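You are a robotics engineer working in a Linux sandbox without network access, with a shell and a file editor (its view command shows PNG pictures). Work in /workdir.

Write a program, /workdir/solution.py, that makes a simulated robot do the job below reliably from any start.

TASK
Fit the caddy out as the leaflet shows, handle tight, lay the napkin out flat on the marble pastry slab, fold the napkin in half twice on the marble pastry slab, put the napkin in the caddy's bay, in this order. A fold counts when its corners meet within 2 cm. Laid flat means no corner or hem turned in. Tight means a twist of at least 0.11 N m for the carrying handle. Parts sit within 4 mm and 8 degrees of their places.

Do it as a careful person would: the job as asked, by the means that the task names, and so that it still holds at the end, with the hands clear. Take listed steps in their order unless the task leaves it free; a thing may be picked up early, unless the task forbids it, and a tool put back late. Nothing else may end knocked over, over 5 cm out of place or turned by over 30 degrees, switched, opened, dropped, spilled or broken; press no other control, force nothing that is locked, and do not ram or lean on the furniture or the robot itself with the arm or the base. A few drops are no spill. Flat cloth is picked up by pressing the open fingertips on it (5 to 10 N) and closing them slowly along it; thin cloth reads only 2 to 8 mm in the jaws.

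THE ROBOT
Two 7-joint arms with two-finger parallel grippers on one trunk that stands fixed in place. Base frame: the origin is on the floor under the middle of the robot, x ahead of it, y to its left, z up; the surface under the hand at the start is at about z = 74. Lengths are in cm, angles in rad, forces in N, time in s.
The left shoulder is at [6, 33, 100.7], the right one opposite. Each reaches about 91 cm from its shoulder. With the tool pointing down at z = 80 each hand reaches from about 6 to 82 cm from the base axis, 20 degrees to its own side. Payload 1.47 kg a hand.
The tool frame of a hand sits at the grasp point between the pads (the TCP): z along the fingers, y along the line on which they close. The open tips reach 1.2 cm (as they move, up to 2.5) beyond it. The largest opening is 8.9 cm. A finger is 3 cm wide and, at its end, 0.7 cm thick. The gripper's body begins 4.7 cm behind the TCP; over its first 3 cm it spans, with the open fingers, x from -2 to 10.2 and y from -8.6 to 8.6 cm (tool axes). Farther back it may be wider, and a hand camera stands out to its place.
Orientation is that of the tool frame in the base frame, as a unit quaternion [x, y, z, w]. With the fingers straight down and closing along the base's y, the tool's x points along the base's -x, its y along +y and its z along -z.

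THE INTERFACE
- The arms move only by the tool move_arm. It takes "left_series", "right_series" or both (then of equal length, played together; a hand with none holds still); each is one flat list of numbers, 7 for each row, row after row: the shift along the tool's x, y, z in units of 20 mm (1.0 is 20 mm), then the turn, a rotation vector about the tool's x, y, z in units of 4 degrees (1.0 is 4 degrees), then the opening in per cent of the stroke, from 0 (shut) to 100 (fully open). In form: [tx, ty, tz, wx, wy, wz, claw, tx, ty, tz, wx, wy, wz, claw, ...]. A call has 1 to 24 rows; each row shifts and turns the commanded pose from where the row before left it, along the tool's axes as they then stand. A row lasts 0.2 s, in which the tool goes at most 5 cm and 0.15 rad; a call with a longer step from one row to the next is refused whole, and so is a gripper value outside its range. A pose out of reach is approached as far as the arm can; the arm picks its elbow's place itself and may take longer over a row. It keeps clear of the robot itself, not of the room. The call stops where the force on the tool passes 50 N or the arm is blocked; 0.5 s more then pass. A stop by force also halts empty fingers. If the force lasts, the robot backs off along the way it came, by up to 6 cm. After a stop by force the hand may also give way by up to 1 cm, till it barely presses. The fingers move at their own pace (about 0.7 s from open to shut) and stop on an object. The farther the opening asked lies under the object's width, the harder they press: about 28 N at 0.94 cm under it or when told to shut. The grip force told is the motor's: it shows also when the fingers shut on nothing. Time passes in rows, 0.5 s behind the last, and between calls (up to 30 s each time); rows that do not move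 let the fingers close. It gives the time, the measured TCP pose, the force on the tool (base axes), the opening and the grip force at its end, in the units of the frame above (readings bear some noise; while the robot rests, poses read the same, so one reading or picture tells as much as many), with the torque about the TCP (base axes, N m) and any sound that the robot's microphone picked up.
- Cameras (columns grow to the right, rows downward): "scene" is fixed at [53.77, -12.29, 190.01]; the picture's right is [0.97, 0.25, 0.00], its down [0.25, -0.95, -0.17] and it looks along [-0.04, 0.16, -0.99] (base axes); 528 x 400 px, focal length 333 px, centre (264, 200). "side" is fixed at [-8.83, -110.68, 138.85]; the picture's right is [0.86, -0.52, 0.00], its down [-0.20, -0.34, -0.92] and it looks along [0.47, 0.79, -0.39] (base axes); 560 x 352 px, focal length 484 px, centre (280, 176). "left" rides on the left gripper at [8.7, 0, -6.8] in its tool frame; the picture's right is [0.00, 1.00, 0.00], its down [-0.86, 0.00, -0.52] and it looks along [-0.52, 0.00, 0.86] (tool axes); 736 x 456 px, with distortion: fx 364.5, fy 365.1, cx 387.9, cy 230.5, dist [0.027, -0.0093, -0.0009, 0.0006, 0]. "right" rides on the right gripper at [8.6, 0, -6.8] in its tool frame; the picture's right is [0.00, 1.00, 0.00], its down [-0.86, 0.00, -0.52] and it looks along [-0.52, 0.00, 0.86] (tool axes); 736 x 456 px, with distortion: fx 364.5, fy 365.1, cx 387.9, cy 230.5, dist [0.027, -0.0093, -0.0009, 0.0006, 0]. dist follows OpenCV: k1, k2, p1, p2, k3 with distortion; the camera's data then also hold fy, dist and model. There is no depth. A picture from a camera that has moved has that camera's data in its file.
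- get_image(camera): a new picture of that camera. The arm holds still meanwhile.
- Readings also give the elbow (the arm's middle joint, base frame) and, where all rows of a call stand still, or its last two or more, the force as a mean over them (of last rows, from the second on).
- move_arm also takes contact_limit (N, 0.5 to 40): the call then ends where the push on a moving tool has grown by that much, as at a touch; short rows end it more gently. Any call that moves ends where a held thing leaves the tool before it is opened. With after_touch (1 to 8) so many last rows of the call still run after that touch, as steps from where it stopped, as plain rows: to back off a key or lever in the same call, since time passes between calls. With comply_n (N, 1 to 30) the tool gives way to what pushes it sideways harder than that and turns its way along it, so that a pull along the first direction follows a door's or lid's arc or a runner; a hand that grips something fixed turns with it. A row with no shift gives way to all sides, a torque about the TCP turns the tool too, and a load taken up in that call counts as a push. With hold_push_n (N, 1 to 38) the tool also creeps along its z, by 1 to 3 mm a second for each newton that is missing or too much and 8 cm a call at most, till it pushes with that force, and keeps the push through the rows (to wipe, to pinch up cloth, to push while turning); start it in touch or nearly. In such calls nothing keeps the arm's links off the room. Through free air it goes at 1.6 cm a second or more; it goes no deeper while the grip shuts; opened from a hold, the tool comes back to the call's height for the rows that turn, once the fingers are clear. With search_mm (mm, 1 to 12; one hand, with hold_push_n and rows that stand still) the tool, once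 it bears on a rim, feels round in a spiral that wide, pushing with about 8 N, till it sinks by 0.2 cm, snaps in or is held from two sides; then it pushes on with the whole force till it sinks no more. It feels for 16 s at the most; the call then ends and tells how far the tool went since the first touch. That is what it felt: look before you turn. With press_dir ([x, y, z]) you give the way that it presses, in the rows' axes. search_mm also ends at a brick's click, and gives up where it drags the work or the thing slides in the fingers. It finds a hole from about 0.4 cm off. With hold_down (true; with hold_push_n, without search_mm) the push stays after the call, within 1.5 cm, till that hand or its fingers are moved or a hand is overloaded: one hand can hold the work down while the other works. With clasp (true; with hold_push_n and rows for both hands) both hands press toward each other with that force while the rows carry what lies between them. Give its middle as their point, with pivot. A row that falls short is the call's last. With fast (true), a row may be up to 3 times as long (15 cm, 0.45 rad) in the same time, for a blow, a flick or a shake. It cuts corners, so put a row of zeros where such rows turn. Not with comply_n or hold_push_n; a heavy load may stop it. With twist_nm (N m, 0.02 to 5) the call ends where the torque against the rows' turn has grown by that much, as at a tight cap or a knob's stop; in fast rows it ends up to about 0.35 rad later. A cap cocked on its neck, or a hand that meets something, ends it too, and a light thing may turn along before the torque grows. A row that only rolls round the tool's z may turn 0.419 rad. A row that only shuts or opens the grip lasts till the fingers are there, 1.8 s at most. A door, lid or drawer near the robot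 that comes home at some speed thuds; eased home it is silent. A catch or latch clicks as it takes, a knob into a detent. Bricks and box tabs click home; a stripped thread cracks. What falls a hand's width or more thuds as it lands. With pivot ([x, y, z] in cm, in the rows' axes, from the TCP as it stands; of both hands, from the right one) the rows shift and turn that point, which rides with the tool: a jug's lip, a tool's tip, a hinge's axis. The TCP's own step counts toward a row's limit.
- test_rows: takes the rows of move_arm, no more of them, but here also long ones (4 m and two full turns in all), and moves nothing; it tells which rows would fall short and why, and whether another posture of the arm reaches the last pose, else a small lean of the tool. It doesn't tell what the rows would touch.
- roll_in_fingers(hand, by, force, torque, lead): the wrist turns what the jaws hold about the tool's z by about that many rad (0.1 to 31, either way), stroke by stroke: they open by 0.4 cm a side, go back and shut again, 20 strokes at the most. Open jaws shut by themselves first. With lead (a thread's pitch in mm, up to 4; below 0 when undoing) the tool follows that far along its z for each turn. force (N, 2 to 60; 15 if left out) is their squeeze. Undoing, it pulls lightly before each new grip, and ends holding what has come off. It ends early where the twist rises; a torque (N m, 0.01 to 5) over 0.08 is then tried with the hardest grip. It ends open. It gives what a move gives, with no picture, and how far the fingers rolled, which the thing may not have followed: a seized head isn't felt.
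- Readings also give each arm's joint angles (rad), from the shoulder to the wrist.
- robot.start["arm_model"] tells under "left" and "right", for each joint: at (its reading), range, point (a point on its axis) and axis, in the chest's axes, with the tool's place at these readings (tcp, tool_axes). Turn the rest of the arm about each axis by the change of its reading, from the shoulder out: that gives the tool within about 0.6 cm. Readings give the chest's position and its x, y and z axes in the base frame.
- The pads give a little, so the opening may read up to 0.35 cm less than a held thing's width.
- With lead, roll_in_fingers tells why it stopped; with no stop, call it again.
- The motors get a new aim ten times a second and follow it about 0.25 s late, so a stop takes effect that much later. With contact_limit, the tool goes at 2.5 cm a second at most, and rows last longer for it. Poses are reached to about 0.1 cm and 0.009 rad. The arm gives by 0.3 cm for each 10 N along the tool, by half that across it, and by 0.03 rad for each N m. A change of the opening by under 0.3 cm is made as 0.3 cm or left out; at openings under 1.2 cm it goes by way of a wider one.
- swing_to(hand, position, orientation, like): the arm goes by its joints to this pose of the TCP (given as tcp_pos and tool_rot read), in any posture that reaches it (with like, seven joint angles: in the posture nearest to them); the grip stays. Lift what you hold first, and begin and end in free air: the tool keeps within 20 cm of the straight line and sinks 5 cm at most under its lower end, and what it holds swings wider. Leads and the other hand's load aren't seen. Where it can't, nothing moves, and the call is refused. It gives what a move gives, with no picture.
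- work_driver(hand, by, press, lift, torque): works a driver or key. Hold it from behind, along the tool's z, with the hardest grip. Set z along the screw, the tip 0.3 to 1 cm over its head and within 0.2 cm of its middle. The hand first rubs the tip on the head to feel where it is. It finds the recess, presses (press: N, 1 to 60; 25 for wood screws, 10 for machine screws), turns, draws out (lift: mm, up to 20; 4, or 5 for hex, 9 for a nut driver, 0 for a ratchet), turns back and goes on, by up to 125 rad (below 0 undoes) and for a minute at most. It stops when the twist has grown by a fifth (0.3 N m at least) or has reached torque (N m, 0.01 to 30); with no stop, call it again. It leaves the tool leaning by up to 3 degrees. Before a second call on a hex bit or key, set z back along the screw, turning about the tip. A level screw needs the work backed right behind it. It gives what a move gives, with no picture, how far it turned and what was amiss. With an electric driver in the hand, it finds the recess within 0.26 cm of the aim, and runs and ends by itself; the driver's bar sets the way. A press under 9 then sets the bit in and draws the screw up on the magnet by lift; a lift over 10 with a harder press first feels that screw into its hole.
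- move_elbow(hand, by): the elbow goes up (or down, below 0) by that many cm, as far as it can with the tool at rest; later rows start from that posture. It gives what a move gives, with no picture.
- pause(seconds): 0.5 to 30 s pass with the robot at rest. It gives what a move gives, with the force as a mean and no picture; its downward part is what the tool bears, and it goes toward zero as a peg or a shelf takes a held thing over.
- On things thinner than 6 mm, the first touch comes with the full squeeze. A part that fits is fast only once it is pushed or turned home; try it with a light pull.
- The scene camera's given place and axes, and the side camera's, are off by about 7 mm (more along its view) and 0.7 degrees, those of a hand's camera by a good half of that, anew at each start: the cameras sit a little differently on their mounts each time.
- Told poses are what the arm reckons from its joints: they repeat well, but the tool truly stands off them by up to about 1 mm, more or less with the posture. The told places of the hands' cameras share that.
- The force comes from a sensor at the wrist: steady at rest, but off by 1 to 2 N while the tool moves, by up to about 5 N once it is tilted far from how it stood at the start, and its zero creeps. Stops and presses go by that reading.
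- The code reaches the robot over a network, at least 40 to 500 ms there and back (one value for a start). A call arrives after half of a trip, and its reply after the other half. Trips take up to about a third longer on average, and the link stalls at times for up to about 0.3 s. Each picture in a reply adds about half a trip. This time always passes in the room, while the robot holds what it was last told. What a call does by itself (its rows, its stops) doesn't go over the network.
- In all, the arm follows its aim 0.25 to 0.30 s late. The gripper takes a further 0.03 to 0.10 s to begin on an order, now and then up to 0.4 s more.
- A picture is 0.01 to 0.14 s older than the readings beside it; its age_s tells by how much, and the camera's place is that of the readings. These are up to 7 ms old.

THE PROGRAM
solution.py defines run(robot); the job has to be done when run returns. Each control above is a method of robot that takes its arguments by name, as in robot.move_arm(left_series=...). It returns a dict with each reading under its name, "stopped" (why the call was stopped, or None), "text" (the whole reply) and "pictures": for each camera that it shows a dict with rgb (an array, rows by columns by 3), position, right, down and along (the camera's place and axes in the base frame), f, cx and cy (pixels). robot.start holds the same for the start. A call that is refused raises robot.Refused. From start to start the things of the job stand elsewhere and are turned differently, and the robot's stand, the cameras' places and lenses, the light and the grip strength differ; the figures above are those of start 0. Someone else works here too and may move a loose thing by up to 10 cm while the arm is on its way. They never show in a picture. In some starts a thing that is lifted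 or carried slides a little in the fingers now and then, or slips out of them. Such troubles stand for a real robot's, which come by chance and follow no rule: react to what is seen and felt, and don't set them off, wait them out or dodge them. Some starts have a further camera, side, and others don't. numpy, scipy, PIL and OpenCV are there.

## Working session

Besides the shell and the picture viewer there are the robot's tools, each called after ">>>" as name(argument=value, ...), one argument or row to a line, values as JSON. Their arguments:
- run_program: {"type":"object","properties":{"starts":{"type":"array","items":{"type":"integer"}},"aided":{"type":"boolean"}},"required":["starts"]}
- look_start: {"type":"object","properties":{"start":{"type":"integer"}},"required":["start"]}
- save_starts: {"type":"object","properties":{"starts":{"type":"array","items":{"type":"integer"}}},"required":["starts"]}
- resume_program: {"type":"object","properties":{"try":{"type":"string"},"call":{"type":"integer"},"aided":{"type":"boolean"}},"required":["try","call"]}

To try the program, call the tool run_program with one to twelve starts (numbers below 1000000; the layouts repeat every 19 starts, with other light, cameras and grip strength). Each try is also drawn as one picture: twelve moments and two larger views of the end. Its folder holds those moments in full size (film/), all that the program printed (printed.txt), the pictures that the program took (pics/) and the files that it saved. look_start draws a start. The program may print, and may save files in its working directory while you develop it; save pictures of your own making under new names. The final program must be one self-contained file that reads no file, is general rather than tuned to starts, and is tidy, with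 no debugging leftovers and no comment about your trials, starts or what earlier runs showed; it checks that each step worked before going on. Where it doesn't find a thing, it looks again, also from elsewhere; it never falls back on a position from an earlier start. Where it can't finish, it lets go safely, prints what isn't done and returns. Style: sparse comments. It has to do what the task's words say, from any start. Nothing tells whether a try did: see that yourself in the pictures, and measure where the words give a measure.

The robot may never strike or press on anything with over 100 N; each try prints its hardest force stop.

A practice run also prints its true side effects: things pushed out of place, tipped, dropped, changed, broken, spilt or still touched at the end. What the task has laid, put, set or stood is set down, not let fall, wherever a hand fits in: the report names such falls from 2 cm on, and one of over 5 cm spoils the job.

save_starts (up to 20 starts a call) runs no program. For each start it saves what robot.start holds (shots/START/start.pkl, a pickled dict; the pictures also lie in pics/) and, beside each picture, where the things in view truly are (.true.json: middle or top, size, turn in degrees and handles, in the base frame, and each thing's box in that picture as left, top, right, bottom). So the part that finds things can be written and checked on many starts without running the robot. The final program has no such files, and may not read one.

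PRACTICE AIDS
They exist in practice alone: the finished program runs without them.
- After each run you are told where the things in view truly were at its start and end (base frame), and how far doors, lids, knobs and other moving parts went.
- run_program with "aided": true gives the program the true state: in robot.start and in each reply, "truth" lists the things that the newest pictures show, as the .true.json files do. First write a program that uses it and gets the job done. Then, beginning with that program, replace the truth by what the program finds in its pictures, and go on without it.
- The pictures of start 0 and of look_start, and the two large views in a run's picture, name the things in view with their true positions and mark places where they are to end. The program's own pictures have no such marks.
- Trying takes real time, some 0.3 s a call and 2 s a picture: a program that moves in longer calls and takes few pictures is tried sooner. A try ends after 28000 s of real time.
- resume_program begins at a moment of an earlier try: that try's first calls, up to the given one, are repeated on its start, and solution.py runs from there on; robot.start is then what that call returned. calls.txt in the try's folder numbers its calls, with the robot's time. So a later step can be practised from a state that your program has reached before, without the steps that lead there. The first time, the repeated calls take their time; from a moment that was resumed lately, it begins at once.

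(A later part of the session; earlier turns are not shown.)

```bash
cd /workdir && cat src/parts_do.py
```

```text
# ---------------------------------------------------------------- fitting the caddy out

# For each part: how far above its foot the fingertips end, and its width there.
GRASPS = {"handle": (6.8, 2.6), "salt shaker": (2.1, 3.4), "pepper shaker": (2.1, 3.4),
          "toothpick holder": (2.0, 2.8), "mustard pot": (1.8, 4.4), "lid": (1.25, 1.4)}
DEPTHS = dict.fromkeys(HOLES, 1.2) | {"handle": 0.8, "lid": 0.63}
# How far a part has to sink to be in its hole, and where to try for the hole.
SUNK = dict.fromkeys(HOLES, 0.6) | {"handle": 0.35, "lid": 0.3}
PECKS = [at(radius * ray(2 * np.pi * i / count), 0) for radius, count in ((0, 1), (0.2, 6), (0, 1), (0.4, 9)) for i in range(count)]
# Heights over the table of the table, the board, the bay's floor, the caddy's top, and of the handle in its block.
LEVELS, BLOCK = np.array([0.0, 1.0, CADDY_TOP - BAY_DEPTH, CADDY_TOP]), 1.8
LEVEL = np.eye(3)[:2]
# How far the fingers may stand off a part's axis: to set it upright, and only to move it while it lies.
COCKS, CROSSWISE = (0, 0.2, -0.2, 0.35, -0.35, 0.55, 0.7, -0.55, -0.7), (1.57, -1.57, 1.25, -1.25, 1.9, -1.9)
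HOVER = 3.2
TWIST, PITCH_MM = 0.16, 1.0


def percent(width):
    return min(100 * width / STROKE, 100)


class Fitter:
    """Puts the parts into the caddy with one hand, in the leaflet's order."""

    def __init__(self, rig, room, slab, views):
        self.rig, self.room, self.slab, self.hand = rig, room, slab, "left"
        self.top, self.caddy = rig.table + CADDY_TOP, None
        self.places, self.hints, self.seated = {}, {}, set()
        self.load, self.tight = None, False
        self.find_caddy([view for view in views if view.hand])

    def free_holes(self):
        return [name for name in HOLES if name not in self.seated]

    def seat(self, name):
        if name == "lid":
            return Place(self.seat("mustard pot").along(SHAPES["mustard pot"].height - DEPTHS[name]))
        return Place(at(self.caddy.world((HOLES[name][0], HOLE_ROW)), self.top - DEPTHS[name]))

    def in_seat(self, name, place):
        offset = place.foot - self.seat(name).foot
        return norm(offset[:2]) < 0.4 and abs(offset[2]) < (0.7 if name == "handle" else 0.3) and place.tilt < 0.1

    def note_caddy(self, caddy):
        self.caddy = caddy
        width, length = CADDY
        for name, centre, size in (("row", (0, HOLE_ROW), (width, 5.8)), ("end", (0, 0.4 - length / 2), (width, 0.8)),
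                                   ("side", (width / 2 - 0.4, 0), (0.8, length)),
                                   ("other side", (0.4 - width / 2, 0), (0.8, length))):
            self.room.add("caddy " + name, Rect(caddy.world(centre), caddy.angle, size), self.top)
        for name in self.seated:
            self.note(name, self.seat(name))

    def shift_caddy(self, shift):
        self.note_caddy(Rect(self.caddy.centre + shift[:2], self.caddy.angle, CADDY))

    def note(self, name, place):
        shape, self.places[name] = SHAPES[name], place
        middle, lean = place.along(shape.height / 2), math.sin(place.tilt)
        self.room.add(name, Rect(middle, bearing(place.axis), (shape.height * lean, 0)),
                      max(place.along(shape.height)[2], place.foot[2]) + shape.radius * lean, shape.radius)

    def note_found(self, name, place):
        """Notes a loose part; an upright one stands on a surface of known height."""
        levels = self.rig.table + (np.array([BLOCK]) if name == "handle" else LEVELS)
        level = levels[np.argmin(abs(levels - place.foot[2]))]
        if place.tilt < 0.1 and abs(level - place.foot[2]) < 0.4 and not self.in_seat(name, place):
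            place = Place(at(place.along(SHAPES[name].height / 2), level))
            if name == "handle":
                self.room.add("block", Rect(place.foot, 0), level + 0.8, 3.2)
        self.note(name, place)

    def forget(self, name):
        if name in self.places:
            self.hints[name] = self.places.pop(name).along(SHAPES[name].height / 2)
        self.room.boxes.pop(name, None)
        self.seated.discard(name)

    def masked(self, view, before=None, but=()):
        """A picture without the known parts, or without those that stand before a place."""
        far = np.inf if before is None else norm(before - view.origin)
        return view.without([hull for name, place in self.places.items() for hull in SHAPES[name].hulls(place)
                             if name not in but and norm(place.along(SHAPES[name].height) - view.origin) < far])

    def find_caddy(self, views=()):
        first = self.caddy.centre if self.caddy else self.slab.centre + (0, 40)
        for spot in [None] * bool(views) + [first + shift for shift in ((0, 0), (10, -12), (-5, 15))]:
            if spot is not None:
                views = [self.room.view(self.hand, spot, 46, offset) for offset in ((-6, 0), (6, -12))]
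            caddy = find_caddy(views, self.rig.table, self.free_holes(), self.caddy)
            log(self.rig, 'caddy', find_caddy.info, caddy and (caddy.centre, np.degrees(caddy.angle)), TRUTH.get('table caddy'))
            if caddy:
                return self.note_caddy(caddy)
        raise Failed("the caddy was not found")

    def follow_caddy(self, view, holes):
        """Fits the caddy anew to a close picture; tells whether it is there."""
        views, old = [self.masked(view)], self.caddy
        for steps, least in (((0,), 0.62), ((0, -0.7, 0.7, -1.4, 1.4), 0.5)):
            guesses = [Rect(old.centre + shift, old.angle, CADDY) for shift in lattice(steps, steps)]
            caddy, share = fit_caddy(views, guesses, self.rig.table, holes, 0.35)
            log(self.rig, ' caddy', caddy.centre - old.centre, np.degrees(caddy.angle - old.angle), share)
            if share > least + 0.15 * (norm(caddy.centre - old.centre) > 0.5):
                self.note_caddy(caddy)
                return True
        return False

    def search(self, name, views, spot, half, floors, upright=False):
        grid = Grid(spot, half, 0.25 if half < 20 else 0.5, self.rig.table)
        free = self.room.distance(grid.points, [box for box in self.room.boxes if "leaflet" not in box]) > 0.5
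        return SHAPES[name].search([self.masked(view) for view in views], grid, free & (grid.xy[..., 0] > 18),
                                   self.rig.table + np.array(floors), upright)

    def sweep(self, spot):
        """Looks at a wide area from three sides; notes the parts that clearly stand there, and hints of the others."""
        views = [self.room.view(self.hand, spot + (ahead, 0), 46, offset)
                 for ahead, offset in ((4, (-8, -22)), (7, (5, 0)), (0, (-2, 20)))]
        for upright in (True, False):
            for name in [name for name in SHAPES if name not in self.places]:
                place = self.search(name, views, spot, 36, (0, 1, 1.7), upright)
                log(self.rig, 'found', NPIC[0], name, place.foot, place.axis, place.edges, place.score, 'ERR', err(name, place))
                if upright and place.edges > 0.6 and place.score > 0.61:
                    self.note_found(name, place)
                elif not upright and place.score > 0.4:
                    self.hints[name] = place.along(SHAPES[name].height / 2)

    def study(self, name):
        """Looks closely at where a part was last seen, for the part in any position."""
        spot, seat = self.hints.pop(name), self.seat(name)
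        out = self.rig.outward(self.hand, spot)
        views = [self.room.view(self.hand, spot, 30, 12 * ray(out + side)) for side in (-1.9, 0, 1.9)]
        place = SHAPES[name].settle([self.masked(view, seat.along(SHAPES[name].height / 2)) for view in views], seat,
                                    (0.25, 0.25, 0.02), 0.25 * LEVEL, DEPTHS[name] + 0.02)
        if not (place.edges > 0.55 and place.score > 0.5 and self.in_seat(name, place)):
            place = self.search(name, views, spot, 14, [*LEVELS, seat.foot[2] - self.rig.table])
        log(self.rig, 'studied', NPIC[0], name, place.foot, place.axis, place.edges, place.score, 'ERR', err(name, place))
        if place.edges > 0.5 and place.score > 0.45:
            self.note_found(name, place)

    def locate(self, name):
        away = unit(self.caddy.centre - self.slab.centre)
        for shift in (None, 20 * away, (0, 0), 38 * away, 20 * away + (16, 0), 20 * away - (16, 0), -30 * away):
            if name not in self.places and shift is not None:
                self.hints.clear()
                self.sweep(self.caddy.centre + shift)
            for other in [other for other in SHAPES if other in self.hints]:
                self.study(other)
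            if name in self.places:
                return self.places[name]
        raise Failed(f"the {name} was not found")

    def best_pose(self, name, feet, turns, held, front, floor, cost=0.0):
        """Of the poses that put a held part's foot at these places, turned so, the one with most room."""
        rig, hand = self.rig, self.hand
        axes = turns @ held[1].T
        positions = feet - axes @ held[0]
        margin = np.minimum(self.room.margins(hand, positions, axes, front, [name], floor),
                            self.room.margins(hand, positions + 6 * UP, axes, front, [name]))
        wrist = np.array([wrap(split(r)[1] - rig.outward(hand, p)) for p, r in zip(positions, axes)])
        margin = np.minimum(margin, 10 * (WRIST_RANGE - abs(wrist)))
        merit = np.minimum(margin, 0.3) * 8 + np.minimum(margin, 1.5) - cost - 0.03 * abs(wrist - rig.wrist(hand))
        best = np.argmax(merit)
        return merit[best], margin[best], (positions[best], axes[best])

    def setting(self, name, held, foot, floor):
        """The best pose to set a held part upright at a place, if possible with that place in sight."""
        turns = turn(np.outer(np.radians(np.arange(0, 360, 7.5)), UP))
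        eyes = turns @ held[1].T @ (CAMERA - held[0]) + (HOVER + 1) * UP
        sight = self.room.distance(foot + np.linspace(0.3, 0.7, 8)[:, None] * eyes[:, None], [name]).min(1)
        return self.best_pose(name, foot, turns, held, finger_shape(GRASPS[name][1] + 0.9), floor, 0.6 * ramp(sight, 1, 0))

    def grasp(self, name, place, cocks):
        """The best way to take a part, as (merit, room left, pose, opening)."""
        height, width = GRASPS[name]
        lowest = min(place.foot[2], place.along(SHAPES[name].height)[2]) - SHAPES[name].radius * math.sin(place.tilt)
        spins = bearing(place.axis) + np.radians(np.arange(0, 360, 10))
        turns, options = turn(swing(UP, place.axis)) @ turn(np.outer(spins, UP)), []
        for cock in cocks:
            frame, past = tool(0, cock).T, 0.25 * width * (abs(cock) > 1)
            held = (tip_length(width) - past) * UP - frame @ UP * (height + FINGER * abs(math.sin(cock))), frame
            if past:
                cost = abs(math.cos(cock)) + 3 * ((turns @ frame[2])[:, 2] + 1)
            else:
                fits = self.setting(name, held, self.seat(name).foot, self.top)[1] > 0.3
                cost = abs(cock) * (2 + 6 * (name == "handle")) + 0.8 * (not fits)
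            for gap in (1.8, 1.0):
                options.append((*self.best_pose(name, place.foot, turns, held, finger_shape(width + gap), lowest,
                                                cost + 0.5 * (gap < 1.5)), width + gap))
        return max(options, key=lambda option: option[0])

    def take(self, name):
        """Grips a part where a last look shows it; gives its place."""
        rig, hand, shape = self.rig, self.hand, SHAPES[name]
        before = self.places[name]
        ways = [self.grasp(name, before, COCKS)]
        if ways[0][1] < 0.1 and before.tilt > 1:
            ways.append(self.grasp(name, before, CROSSWISE))
        _, margin, (position, axes), opening = max(ways, key=lambda way: way[1])
        log(rig, ' grasp', margin, position, split(axes), opening, len(ways))
        if margin < -0.7:
            raise Failed(f"there is no room to take the {name}")
        back = UP * (shape.height - GRASPS[name][0] + 3.0 if before.tilt < 1 else 6.0)
        self.room.reach(hand, (position + back, axes), percent(opening))
        view = self.masked(rig.look(hand), before.along(shape.height / 2), [name])
        place = shape.settle([view], before, (0.3, 0.15, 0.03) if before.tilt > 1e-4 else (0.3, 0.04, 0.002),
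                             0.35 * LEVEL, 0.75 if name == "handle" else -1.0)
        log(rig, 'close', NPIC[0], name, place.foot - before.foot, place.axis, place.edges, place.score, 'ERR', err(name, place))
        if not place.shown or norm(place.foot - before.foot) > 0.9:
            raise Halted(f"the {name} is not where it was")
        self.note(name, place)
        change = turn(swing(before.axis, place.axis))
        position, axes = place.foot + change @ (position - before.foot), change @ axes
        rig.go(hand, (position + back - 1.5 * UP, axes))
        if rig.go(hand, (position, axes), step=0.6, contact_limit=4) and rig.pose(hand)[0][2] > position[2] + 0.6:
            raise Halted("the fingers met something")
        rig.go(hand, (None, None, 0))
        log(rig, ' shut', rig.width(hand), rig.force(hand), rig.pose(hand)[0] - position)
        self.check_hold(name)
        return place

    def holds(self, name):
        return abs(self.rig.width(self.hand) - GRASPS[name][1] + 0.05) < 0.4

    def check_hold(self, name):
        if not self.holds(name):
            raise Halted(f"the {name} is not in the fingers")

    def held(self, place):
        """A part's foot and axes as seen from the tool."""
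        position, axes = self.rig.pose(self.hand)
        return axes.T @ (place.foot - position), axes.T @ turn(swing(UP, place.axis))

    def placed(self, held):
        position, axes = self.rig.pose(self.hand)
        return Place(position + axes @ held[0], axes @ held[1][:, 2])

    def carry(self, name, held, pose):
        shape = SHAPES[name]
        load = [(*(held[0] + z * held[1][:, 2]), shape.radius) for z in np.arange(0, shape.height, 1.5)]
        front = np.concatenate([finger_shape(GRASPS[name][1]), load])
        self.room.travel(self.hand, pose, front, self.top + 1.0, [name], wanted=1.2)
        self.check_hold(name)

    def inspect(self, name, held):
        """Looks at the held part and at where it goes; gives how it is held."""
        rig, shape = self.rig, SHAPES[name]
        view, expected = rig.look(self.hand), self.placed(held)
        clear = self.masked(view, expected.along(shape.height / 2), [name])
        place = shape.settle([clear], expected, (0.25, 0.03, 0.02 if name == "handle" else 0.004), 0.25 * view.pose[1].T[:1])
        log(rig, 'held', NPIC[0], name, view.pose[1].T @ (place.foot - expected.foot), place.axis - expected.axis, place.edges, place.score, 'ERR', err(name, place), rig.width(self.hand))
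        if not place.shown or norm(place.foot - expected.foot) > 0.35:
            slid = [shape.refine([clear], Place(expected.along(-drop), expected.axis), (0.08, 0.3, 0.004), (8, 5, 3))
                    for drop in np.arange(0, 3.0, 0.3)]
            place = max([place, *slid], key=lambda fit: fit.edges + fit.score + 0.12 * (fit is place))
            log(rig, ' SLID', view.pose[1].T @ (place.foot - expected.foot), place.edges, place.score, 'ERR', err(name, place))
        if place.edges < 0.3:
            raise Halted(f"the {name} lies askew in the fingers")
        self.note(name, place)
        if name == "lid":
            seat = self.seat("mustard pot")
            pot = SHAPES["mustard pot"].settle([self.masked(view, but=["mustard pot"])], seat, (0.3, 0.04, 0.002),
                                               0.3 * LEVEL, DEPTHS["mustard pot"])
            log(rig, ' pot', pot.foot - seat.foot, pot.edges, 'ERR', err('mustard pot', pot))
            if pot.edges > 0.5:
                self.shift_caddy(pot.foot - seat.foot)
                return self.held(place)
        elif self.follow_caddy(view, self.free_holes()):
            return self.held(place)
        raise Halted("the caddy is not where it was")

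    def press(self):
        self.rig.play({self.hand: [[0] * 7] * 7}, hold_push_n=6, press_dir=list(self.rig.pose(self.hand)[1].T @ -UP))

    def caught(self, free):
        """Whether the held part, just off what it bore on, is held from both sides; if so it is pressed home."""
        rig, (position, axes) = self.rig, self.rig.pose(self.hand)
        position, side, pushes = position + 0.3 * UP, at(unit(axes[:2, 1]), 0), []
        for shift in (0.3, -0.3):
            rig.go(self.hand, (position + 0.5 * shift * side,), (position + shift * side,), (), (), ())
            pushes.append((rig.force(self.hand) - free) @ side)
        rig.go(self.hand, (position + 0.3 * (pushes[0] + pushes[1]) / (abs(pushes[0]) + abs(pushes[1]) + 2) * side,))
        log(rig, ' caught', pushes, free)
        if caught := min(-pushes[0], pushes[1]) > 1.2:
            self.press()
        return caught

    def lower(self, name, held, foot, pecks):
        """Lowers the held part upright until it bears, at one place after another.

        Gives None once it has sunk in, else how far over its seat it seems to bear.
        """
        rig, hand, heights = self.rig, self.hand, []
        axes, free = turn(swing(self.placed(held).axis, UP)) @ rig.pose(hand)[1], rig.force(hand)
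        for shift in pecks:
            position = foot + shift - axes @ held[0]
            hover = position + (max([DEPTHS[name], *heights]) + 0.6) * UP
            rig.go(hand, rig.above(hand, hover[2] - rig.table), (hover, axes), (), step=1.5)
            rig.go(hand, (position - 3.0 * UP, axes), step=0.2, contact_limit=3)
            log(rig, ' lowered', self.placed(held).foot - foot, rig.force(hand))
            if self.placed(held).foot[2] - foot[2] > 0.25:
                self.press()
                log(rig, ' pressed', self.placed(held).foot - foot, rig.force(hand))
            self.check_hold(name)
            heights.append(height := self.placed(held).foot[2] - foot[2])
            if abs(height) < 0.25 or height < np.median(heights) - SUNK[name]:
                return None
            if (len(heights) == 1 or abs(height - DEPTHS[name]) > 0.12) and self.caught(free):
                return None
        return np.median(heights)

    def release(self, name):
        rig, hand = self.rig, self.hand
        self.load = None
        rig.move([{hand: (None, None, percent(max(rig.width(hand), GRASPS[name][1]) + 0.9)), "rows": 3}])
        height = rig.pose(hand)[0][2] - rig.table + SHAPES[name].height - GRASPS[name][0] + 3.0
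        rig.go(hand, rig.above(hand, min(height, 20)), step=2.5)

    def tighten(self):
        """Screws the handle in, if the fingers are in line with it."""
        rig, rolled, self.load = self.rig, 0.0, None
        for _ in range(3 * (norm(split(rig.pose(self.hand)[1])[0]) < 0.08)):
            stopped = rig.call("roll_in_fingers", hand=self.hand, by=25, force=20, torque=TWIST, lead=PITCH_MM)
            log(rig, 'roll', rig.pose(self.hand)[0], rig.width(self.hand), stopped, rig.state.get("fingers rolled"))
            rolled += abs(float(rig.state["fingers rolled"]))
            again, self.tight = self.tight, "torque asked for" in (stopped or "")
            if self.tight and (again or rolled > 12) or "nothing" in (stopped or ""):
                return

    def set_aside(self, name, held):
        """Sets a part down in the bay for another grip: upright, or lying so that its top is within reach."""
        rig, hand, shape, now = self.rig, self.hand, SHAPES[name], self.placed(held)
        spot = at(self.caddy.world(BAY_CENTRE), self.top - BAY_DEPTH)
        lying = now.tilt > 1 and (abs(held[1][2, 2]) < 0.55 or name == "handle")
        options = [] if lying else [self.setting(name, held, spot, spot[2])[::2]]
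        for angle in np.radians(np.arange(0, 360 * lying, 20)):
            axis = at(ray(angle), 0)
            place = Place(spot + shape.radius * UP - shape.height / 2 * axis, axis)
            change = turn((angle - bearing(now.axis)) * UP) @ turn(swing(now.axis, at(unit(now.axis[:2]), 0)))
            merit, _, pose = self.best_pose(name, place.foot, (change @ rig.pose(hand)[1] @ held[1])[None], held,
                                            finger_shape(GRASPS[name][1] + 0.9), spot[2])
            options.append((merit + self.grasp(name, place, (0.7, -0.7))[0], pose))
        position, axes = max(options, key=lambda option: option[0])[1]
        log(rig, ' aside', [option[0] for option in options], position, split(axes))
        self.carry(name, held, (position + HOVER * UP, axes))
        rig.go(hand, (position - 1.5 * UP, axes), step=0.2, contact_limit=3)
        self.note(name, self.placed(held))
        self.load = None
        raise Halted(f"the {name} needs another grip")

    def put(self, name, taken):
        """Takes the held part into its seat. Where it bears too high or low, it has slid in the fingers."""
        rig, hand, held, axis = self.rig, self.hand, taken, taken[1][:, 2]
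        _, margin, pose = self.setting(name, held, self.seat(name).foot, self.top)
        log(rig, ' setting', margin, pose[0], split(pose[1]))
        if margin < 0.1 or abs(axis[2]) < 0.55:
            self.set_aside(name, held)
        for pecks in (PECKS[:1], PECKS[:8], PECKS):
            self.carry(name, held, (self.seat(name).along(DEPTHS[name] + HOVER) - pose[1] @ held[0], pose[1]))
            held = self.inspect(name, held)
            if (height := self.lower(name, held, self.seat(name).foot, pecks)) is None:
                self.note(name, self.placed(held))
                return self.shift_caddy(self.placed(held).foot - self.seat(name).foot)
            rig.go(hand, (rig.pose(hand)[0] + HOVER * UP,), step=1.5)
            if abs(height - DEPTHS[name]) > 0.12:
                held = taken[0] - max((taken[0] - held[0]) @ axis + height - DEPTHS[name], 0) * axis, taken[1]
        raise Halted(f"the {name} does not go in")

    def seen(self, name, view):
        """Where a picture shows a part that should sit in its place."""
        seat = self.seat(name)
        place = SHAPES[name].settle([self.masked(view, seat.along(SHAPES[name].height / 2), [name, "mustard pot"])],
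                                    seat, (0.25, 0.25, 0.02), 0.25 * LEVEL, DEPTHS[name] + 0.02)
        log(self.rig, 'seated', NPIC[0], name, place.foot - seat.foot, place.tilt, place.edges, place.score, 'ERR', err(name, place), 'GOAL', err(name, seat))
        return place

    def sits(self, name, view):
        place = self.seen(name, view)
        return place.shown and self.in_seat(name, place)

    def confirm(self, name):
        """Checks with the hand just above it that a part sits in its place."""
        view = self.rig.look(self.hand)
        self.note(name, self.seat(name))
        holes = [hole for hole in self.free_holes() if hole != name]
        if holes and not self.follow_caddy(view, holes) or not self.sits(name, view):
            raise Halted(f"the {name} does not sit in its place")

    def misplaced(self):
        """Looks the fitted caddy over; gives the loose parts that show in their places from no side.

        The lid stands for the pot that it hides.
        """
        names = [name for name in SHAPES if name not in ("handle", "mustard pot")]
        self.room.park(OTHER[self.hand])
        for offset in ((0, -16), (0, 14), (-12, -8), (12, 8)):
            view = self.room.view(self.hand, self.caddy.world((0, HOLE_ROW - 3)), 36, offset @ self.caddy.axes)
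            if not self.follow_caddy(view, []):
                self.find_caddy()
            shifts = [place.foot - self.seat(name).foot for name in SHAPES if (place := self.seen(name, view)).shown]
            if len(shifts) > 2:
                self.shift_caddy(np.median(shifts, 0))
            if not (names := [name for name in names if not self.sits(name, view)]):
                break
        return names

    def recover(self, name):
        """Sets a part that is still held back where it came from, and gets the hand clear."""
        rig, hand = self.rig, self.hand
        if self.load and self.holds(name):
            held, (position, axes), place = self.load
            self.carry(name, held, (position + 2.0 * UP, axes))
            rig.go(hand, (position - 0.5 * UP,), step=0.2, contact_limit=3)
            self.note(name, place)
        elif self.load:
            self.note(name, self.placed(self.load[0]))
        self.release(name)
        self.forget(name)
        self.find_caddy()

    def fit(self, name):
        rig, hand = self.rig, self.hand
        if name == "handle" and self.tight:
            return
        entered = self.in_seat(name, self.locate(name))
        if entered and name != "handle":
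            return
        place = self.take(name)
        if not entered:
            self.load = self.held(place), rig.pose(hand), place
            self.put(name, self.load[0])
        if name == "handle":
            self.tighten()
        self.release(name)
        self.confirm(name)
        if name == "handle" and not self.tight:
            raise Halted("the handle is not tight")

    def fit_firmly(self, name):
        for again in range(10):
            with suppress(Halted):
                if again:
                    self.recover(name)
                self.fit(name)
                self.seated.add(name)
                return self.note(name, self.seat(name))
        with suppress(Halted):
            self.recover(name)
        raise Failed(f"the {name} could not be put in its place")

    def fit_out(self):
        """Fits the parts that are missing, until a look shows them all in their places."""
        for _ in range(3):
            for name in SHAPES:
                if name not in self.seated:
                    self.fit_firmly(name)
            if not (names := self.misplaced()):
                return
            for name in names:
                self.forget(name)
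        raise Failed("not shown in place: " + ", ".join(names))
```

```bash
cd /workdir && cat src/core.py
```

```text
"""Fits out the table caddy, then lays out, folds and stows the napkin."""
import copy
import itertools
import math
from contextlib import suppress
from functools import cached_property

import cv2
import numpy as np
from scipy import ndimage
from scipy.optimize import least_squares
from scipy.spatial.transform import Rotation

HANDS = ("left", "right")
OTHER = {"left": "right", "right": "left"}
UP = np.array([0.0, 0.0, 1.0])
STROKE = 8.9
TIP, FINGER = 2.45, 1.5
CAMERA = np.array([8.7, 0, -6.8])


class Failed(Exception):
    """A step that cannot be done."""


class Halted(Exception):
    """A move that ended before its goal."""


class Slipped(Halted):
    """A move that ended because a held thing left the fingers."""


class Short(Halted):
    """A move that ended where an arm could reach no farther."""


# ---------------------------------------------------------------- geometry

def unit(v):
    v = np.asarray(v, float)
    return v / (np.linalg.norm(v, axis=-1, keepdims=True) + 1e-12)


def norm(v):
    return float(np.linalg.norm(v))


def wrap(angle):
    return (angle + np.pi) % (2 * np.pi) - np.pi


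def ray(angle):
    return np.array([math.cos(angle), math.sin(angle)])


def bearing(v):
    return math.atan2(v[1], v[0])


def across(v):
    return np.array([-v[1], v[0]])


def at(xy, z):
    xy = np.asarray(xy, float)[..., :2]
    return np.concatenate([xy, np.broadcast_to(z, xy.shape[:-1])[..., None]], -1)


def ramp(value, zero, one):
    return np.clip((value - zero) / (one - zero), 0, 1)


def turn(rotvec):
    return Rotation.from_rotvec(rotvec).as_matrix()


def rotvec(matrix):
    return Rotation.from_matrix(matrix).as_rotvec()


def swing(start, end):
    """The rotation vector of the shortest turn from one direction to another."""
    normal = np.cross(start, end)
    return unit(normal) * math.atan2(norm(normal), np.dot(start, end))


def tool(heading, lean=0.0, toward=None):
    """Tool axes with the camera's side at `heading` and the fingers leaning toward `toward`."""
    c, s = ray(heading)
    toward = heading if toward is None else toward
    tilt = np.stack([lean * np.sin(toward), -lean * np.cos(toward), 0 * lean], -1)
    return turn(tilt) @ np.array([[c, s, 0], [s, -c, 0], [0, 0, -1.0]])


def split(axes):
    """Tool axes as (swing away from straight down, heading)."""
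    tilt = swing(-UP, axes[:, 2])
    return tilt, bearing(turn(-tilt) @ axes[:, 0])


def aimed(eye, target, heading):
    """The pose at which the hand's camera stands at `eye` and has `target` in the clear part of its picture."""
    axes = tool(heading)
    axes = turn(swing(axes @ (-0.36, 0, 0.93), target - eye)) @ axes
    return eye - axes @ CAMERA, axes


def tip_length(width):
    return float(np.interp(width, [0, 1.7, 3.5, 5.3, 7.1, 8.9], [2.45, 2.52, 2.44, 2.25, 1.83, 1.22]))


def lattice(*axes):
    return np.stack(np.meshgrid(*axes, indexing="ij"), -1).reshape(-1, len(axes)).astype(float)


class Rect:
    def __init__(self, centre, angle, size=(0, 0)):
        self.centre, self.angle, self.size = np.asarray(centre, float)[:2], angle, np.asarray(size, float)
        self.axes = np.array([ray(angle), across(ray(angle))])

    def local(self, xy):
        return (np.asarray(xy, float)[..., :2] - self.centre) @ self.axes.T

    def world(self, local):
        return self.centre + np.asarray(local, float)[..., :2] @ self.axes

    def margin(self, xy):
        """How far inside the rectangle; below zero outside."""
        return (self.size / 2 - abs(self.local(xy))).min(-1)

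    def corners(self):
        return self.world(np.array([(-1, -1), (1, -1), (1, 1), (-1, 1)]) * self.size / 2)


# ---------------------------------------------------------------- pictures

def pixel_values(image, pixels):
    flat = pixels.astype(np.float32).reshape(-1, 2)
    values = cv2.remap(image, np.resize(flat, (len(flat) // 512 + 1, 512, 2)), None, cv2.INTER_LINEAR)
    return values.reshape((-1,) + image.shape[2:])[:len(flat)].reshape(pixels.shape[:-1] + image.shape[2:])


class View:
    """A picture with the place of its camera."""

    def __init__(self, picture, hand=None, pose=None, width=None, mount=None, white=None):
        self.rgb = np.asarray(picture["rgb"])
        self.hand, self.pose, self.width, self.white = hand, pose, width, white
        axes = np.array([picture["right"], picture["down"], picture["along"]], float).T
        self.told = (np.array(picture["position"], float), Rotation.from_matrix(axes).as_matrix())
        self.focal = np.array([picture["f"], picture.get("fy", picture["f"])], float)
        self.centre = np.array([picture["cx"], picture["cy"]], float) - 0.5
        self.dist = np.array(picture.get("dist", np.zeros(5)), float)
        self.correct(np.zeros(6) if mount is None else mount)
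        self.clear = np.ones(self.rgb.shape[:2], np.float32)
        if pose is not None:
            half, tip = width / 2, tip_length(width) + 0.3
            for side in (-1, 1):
                corners = [(x, side * y, z) for x in (-1.8, 1.8)
                           for y, z in ((half - 0.2, tip), (half + 1.2, tip), (half - 0.2, -4.7),
                                        (half + 2.4, tip - 4.2), (half + 4.4, -4.7))]
                self.hide(pose[0] + np.array(corners) @ pose[1].T)

    def correct(self, mount):
        origin, axes = self.told
        self.origin, self.axes = origin + axes @ mount[:3], axes @ turn(mount[3:])
        return self

    def hide(self, points):
        cv2.fillConvexPoly(self.clear, cv2.convexHull(self.project(points).round().astype(np.int32)), 0)

    def without(self, hulls):
        """The same picture with these bodies masked."""
        view = copy.copy(self)
        view.clear = self.clear.copy()
        for points in hulls:
            if ((points - self.origin) @ self.axes[:, 2]).min() > 1:
                view.hide(points)
        return view

    def _distort(self, x, y):
        k1, k2, p1, p2, k3 = self.dist
        x, y = np.clip(x, -9, 9), np.clip(y, -9, 9)
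        r2 = np.minimum(x * x + y * y, 2.5)
        gain = 1 + r2 * (k1 + r2 * (k2 + r2 * k3))
        return (x * gain + 2 * p1 * x * y + p2 * (r2 + 2 * x * x),
                y * gain + p1 * (r2 + 2 * y * y) + 2 * p2 * x * y)

    def project(self, points):
        local = (np.asarray(points, float) - self.origin) @ self.axes
        depth = np.maximum(local[..., 2], 1e-3)
        x, y = self._distort(local[..., 0] / depth, local[..., 1] / depth)
        return np.stack([x, y], -1) * self.focal + self.centre

    def sample(self, image, points):
        return pixel_values(image, self.project(points))

    def sees(self, points):
        return self.sample(self.clear, points) > 0.99

    @cached_property
    def soft(self):
        return cv2.GaussianBlur(self.rgb.astype(np.float32), (0, 0), 0.8) + 4

    @cached_property
    def paints(self):
        """How much each pixel looks like each of the things' surfaces, from 0 to 1."""
        red, light, blue = np.moveaxis(np.log(self.soft / np.float32(self.white)), -1, 0)
        red, blue = red - light, blue - light
        walnut = ramp(red + 0.6 * blue, 0.09, 0.16) * ramp(light, -0.45, -0.7)
        return {"silver": ramp(blue, -0.2, -0.08) * ramp(red, 0.14, 0.07) * ramp(light, -1.3, -0.9),
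                "cream": ramp(light, -0.95, -0.65) * ramp(blue, -0.48, -0.33),
                "black": ramp(light, -0.85, -1.25) * (1 - walnut * ramp(blue, -0.35, -0.25)),
                "green": ramp(red + 0.38 * blue, -0.04, -0.12) * ramp(red, 0.17, 0.1),
                "yellow": ramp(blue, -0.42, -0.62) * ramp(red, 0.07, 0.13) * ramp(red + 0.4 * blue, 0.05, 0.0),
                "walnut": walnut, "dark": ramp(light, -0.6, -1.0)}


class Grid:
    """A level map: rows run along x, columns along y."""

    def __init__(self, centre, half, step, z):
        self.step, self.z = step, z
        self.corner = np.asarray(centre[:2], float) - half
        self.shape = tuple(int(round(n)) + 1 for n in 2 * np.broadcast_to(half, 2) / step)
        self.xy = self.place(np.moveaxis(np.indices(self.shape), 0, -1))
        self.points = at(self.xy, z)

    def place(self, cells):
        return self.corner + np.asarray(cells, float) * self.step

    def cell(self, xy):
        return (np.asarray(xy, float)[..., :2] - self.corner) / self.step

    def read(self, image, xy):
        return pixel_values(image.astype(np.float32), self.cell(xy)[..., ::-1])


def fit_edges(views, curves, spread, reaches=(6, 3.5, 2.5)):
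    """Shifts a model onto the edges in the pictures; gives the shift and the share of edges found in place.

    curves(view, shift) gives the edge points in sight as a function of the shift, and their directions.
    Each picture may also be off by about a pixel as a whole.
    """
    count, spread = len(spread), np.array(spread, float)
    x = np.zeros(count + 2 * len(views))
    for reach in reaches:
        steps, slopes, gaps, weights, total = np.arange(-reach, reach + 0.1, 0.5), [], [], [], 0
        for index, view in enumerate(views):
            points, ways = curves(view, x[:count] * spread)
            pixels = view.project(points(x[:count] * spread))
            normals = unit(view.project(points(x[:count] * spread) + 0.01 * ways) - pixels)[:, ::-1] * (-1, 1)
            slope, own = np.zeros((len(pixels), len(x))), slice(count + 2 * index, count + 2 * index + 2)
            for i, nudge in enumerate(0.01 * np.eye(count)):
                slope[:, i] = 100 * ((view.project(points((x[:count] + nudge) * spread)) - pixels) * normals).sum(1)
            slope[:, own] = 0.6 * normals
            probes = (pixels + 0.6 * x[own])[:, None] + steps[:, None] * normals[:, None]
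            ahead, behind = (pixel_values(view.soft, probes + side * normals[:, None]) for side in (1, -1))
            change = (ahead - behind) / (ahead + behind + 1).mean(1, keepdims=True)
            change = 2 * np.linalg.norm(2 * change - change[..., 1:2] * (1.6, 1.3, 1.6), axis=-1)
            peak = np.argmax(change * np.exp(-0.7 * (steps / reach) ** 2), 1)
            strength = change[np.arange(len(peak)), peak]
            near = np.maximum(change - 0.7 * strength[:, None], 0) * (abs(steps - steps[peak, None]) < 2.1) + 1e-9
            seen = pixel_values(view.clear, probes).min(1) > 0.99
            slopes.append(slope)
            gaps.append(near @ steps / near.sum(1) + slope @ x)
            weights.append(seen * ramp(strength, 0.05, 0.14))
            total += seen.sum()
        slopes, gaps, weights = map(np.concatenate, (slopes, gaps, weights))
        for _ in range(8):
            misfit = slopes @ x - gaps
            trust = 0.5 * weights / (1 + (misfit / (0.25 * reach)) ** 2)
            x = np.linalg.solve(slopes.T * trust @ slopes + np.eye(len(x)), slopes.T * trust @ gaps)
    return x[:count] * spread, float(weights @ ramp(abs(misfit), 1.6, 0.8) / max(total, 20))


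# ---------------------------------------------------------------- robot

class Rig:
    """The two arms and their cameras, addressed by poses in the base frame."""

    def __init__(self, robot):
        self.robot, self.state = robot, robot.start
        self.grip = dict.fromkeys(HANDS, 100.0)
        self.mount, self.white = {}, {}
        chest = np.array(robot.start["chest position"], float)
        model = robot.start["arm_model"]
        self.shoulder = {hand: chest + model[hand]["point"][0] for hand in HANDS}
        self.sense = {hand: -np.sign(np.dot(model[hand]["axis"][6], model[hand]["tool_axes"][2]))
                      for hand in HANDS}
        self.yaw = {hand: np.sign(model[hand]["axis"][0][2]) for hand in HANDS}
        self.table = 74.0

    def pose(self, hand):
        return (np.array(self.state[hand + "_tcp_pos"], float),
                Rotation.from_quat(self.state[hand + "_tool_rot"]).as_matrix())

    def width(self, hand):
        return float(self.state[hand + "_gripper_width"])

    def force(self, hand):
        return np.array(self.state.get(hand + "_mean force", self.state[hand + "_ft_force"]), float)

    def outward(self, hand, point):
        return bearing(np.asarray(point)[:2] - self.shoulder[hand][:2])

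    def wrist(self, hand):
        """How far the camera's side is turned from pointing away from the shoulder."""
        position, axes = self.pose(hand)
        joint = self.sense[hand] * self.state[hand + "_joint angles"][6]
        return joint + wrap(split(axes)[1] - self.outward(hand, position) - joint)

    def slack(self, hand, position, axes):
        """How much farther the arm could stretch, or fold, at this pose."""
        arm = position - 24.7 * axes[..., 2] - self.shoulder[hand]
        along = (arm * axes[..., 2]).sum(-1)
        stretch = np.hypot(along, np.sqrt((arm * arm).sum(-1) - along ** 2) - 7.6)
        return np.min([64.4 - stretch, np.linalg.norm(arm[..., :2], axis=-1) - 20.0, position[..., 0] - 21.0], axis=0)

    def in_reach(self, hand, position, axes):
        """The nearest pose toward or away from the shoulder that the arm reaches."""
        shifts = np.arange(-40, 40, 0.5)
        positions = position + np.outer(shifts, at(ray(self.outward(hand, position)), 0))
        return positions[np.argmax(np.minimum(self.slack(hand, positions, axes), 0.6) - 0.01 * abs(shifts))], axes

    def call(self, name, **arguments):
        try:
            self.state = getattr(self.robot, name)(**arguments)
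        except self.robot.Refused as refusal:
            raise Halted(str(refusal)) from refusal
        return self.state["stopped"]

    def look(self, camera):
        hand = ()
        if camera in HANDS:
            self.call("pause", seconds=0.5)
            hand = camera, self.pose(camera), self.width(camera), self.mount.get(camera)
        return View(self.picture(camera), *hand, white=self.white.get(camera))

    def picture(self, camera):
        return self.robot.get_image(camera=camera)["pictures"][camera]

    def leg(self, hand, start, end, wrist, step):
        """The poses between two poses, turning the way that the wrist can."""
        (p0, r0), (p1, r1) = start, end
        (swing0, heading0), (swing1, heading1) = split(r0), split(r1)
        spin = wrap(heading1 - heading0)
        after = wrist + spin - wrap(self.outward(hand, p1) - self.outward(hand, p0))
        if abs(after) > max(np.pi, abs(wrist)) and abs(spin) > 0.15:
            spin, after = spin - math.copysign(2 * np.pi, after), after - math.copysign(2 * np.pi, after)
        tilt = norm(swing1 - swing0)
        turning = math.hypot(spin, tilt) + 0.3 * min(abs(spin), tilt)
        count = max(norm(p1 - p0) / step, turning / 0.145, 1)

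        def pose_at(t):
            return p0 + t * (p1 - p0), turn(swing0 + t * (swing1 - swing0)) @ tool(heading0 + t * spin)

        return math.ceil(count - 1e-6), pose_at, after

    def trace(self, stations, step=4.5):
        """Each hand's (position, axes, grip) row by row, through stations that give hands such a triple.

        None keeps a value; a station may also give its own "step" and a least number of "rows".
        """
        hands = [hand for hand in HANDS if any(hand in station for station in stations)]
        trace = {hand: [(*self.pose(hand), self.grip[hand])] for hand in hands}
        wrist = {hand: self.wrist(hand) for hand in hands}
        for station in stations:
            legs = {}
            for hand in hands:
                given = tuple(station.get(hand, ())) + (None,) * 3
                position, axes, grip = (old if new is None else new for old, new in zip(trace[hand][-1], given))
                rows, pose_at, wrist[hand] = self.leg(hand, trace[hand][-1][:2], (position, axes), wrist[hand],
                                                      station.get("step", step))
                legs[hand] = rows, pose_at, float(np.clip(grip, 0, 100))
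            count = max(max(rows for rows, _, _ in legs.values()), station.get("rows", 1))
            for hand, (_, pose_at, grip) in legs.items():
                trace[hand] += [(*pose_at((i + 1) / count), grip) for i in range(count)]
        return trace

    def play(self, rows, **options):
        """Runs rows for one hand or both; tells whether they ended at a touch that was asked for."""
        total = len(next(iter(rows.values())))
        size = math.ceil(total / math.ceil(total / 24))
        for first in range(0, total, size):
            parts = {hand: part[first:first + size] for hand, part in rows.items()}
            self.grip.update({hand: part[-1][6] for hand, part in parts.items()})
            stopped = self.call("move_arm", **options, **{hand + "_series": [float(v) for row in part for v in row]
                                                          for hand, part in parts.items()})
            if stopped and "left the tool" in stopped:
                raise Slipped(stopped)
            if stopped and ("passed its limit" in stopped or "blocked" in stopped):
                raise Halted(stopped)
            if stopped or "out of reach" in self.state["text"]:
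                return bool(stopped)
        return False

    @staticmethod
    def rows(trace):
        return [[*(r0.T @ (p1 - p0) / 2), *(np.degrees(rotvec(r0.T @ r1)) / 4), grip]
                for (p0, r0, _), (p1, r1, grip) in zip(trace, trace[1:])]

    def possible(self, stations):
        """Asks the robot whether its arms could follow the stations."""
        series = {}
        for hand, trace in self.trace(stations).items():
            picks = np.unique(np.linspace(0, len(trace) - 1, 25).round().astype(int))
            series[hand + "_series"] = np.ravel(self.rows([trace[i] for i in picks])).tolist()
        try:
            return "fall short" not in self.robot.test_rows(**series)["text"]
        except self.robot.Refused:
            return True

    def move(self, stations, step=4.5, **options):
        traces = self.trace(stations, step)
        touched = self.play({hand: self.rows(trace) for hand, trace in traces.items()}, **options)
        if not options and any(norm(self.pose(hand)[0] - trace[-1][0]) > 1.5 for hand, trace in traces.items()):
            raise Short("a pose is out of reach")
        return touched

    def go(self, hand, *stops, step=4.5, **options):
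        return self.move([{hand: stop} for stop in stops], step, **options)

    def above(self, hand, height, grip=None):
        """The hand's pose, raised if it is lower than this over the table."""
        position, axes = self.pose(hand)
        return *self.in_reach(hand, at(position, max(position[2], self.table + height)), axes), grip

    def over(self, hand, spot, height, offset=(0, 0)):
        """The pose for a picture of a spot on the table."""
        eye = at(np.add(spot[:2], offset), self.table + height)
        return self.in_reach(hand, *aimed(eye, at(spot, self.table), self.outward(hand, spot)))

    def parked(self, hand):
        side = np.sign(self.shoulder[hand][1])
        return at(self.shoulder[hand][:2] + [34, 10 * side], self.table + 34), tool(0.3 * side, 0.25)
```

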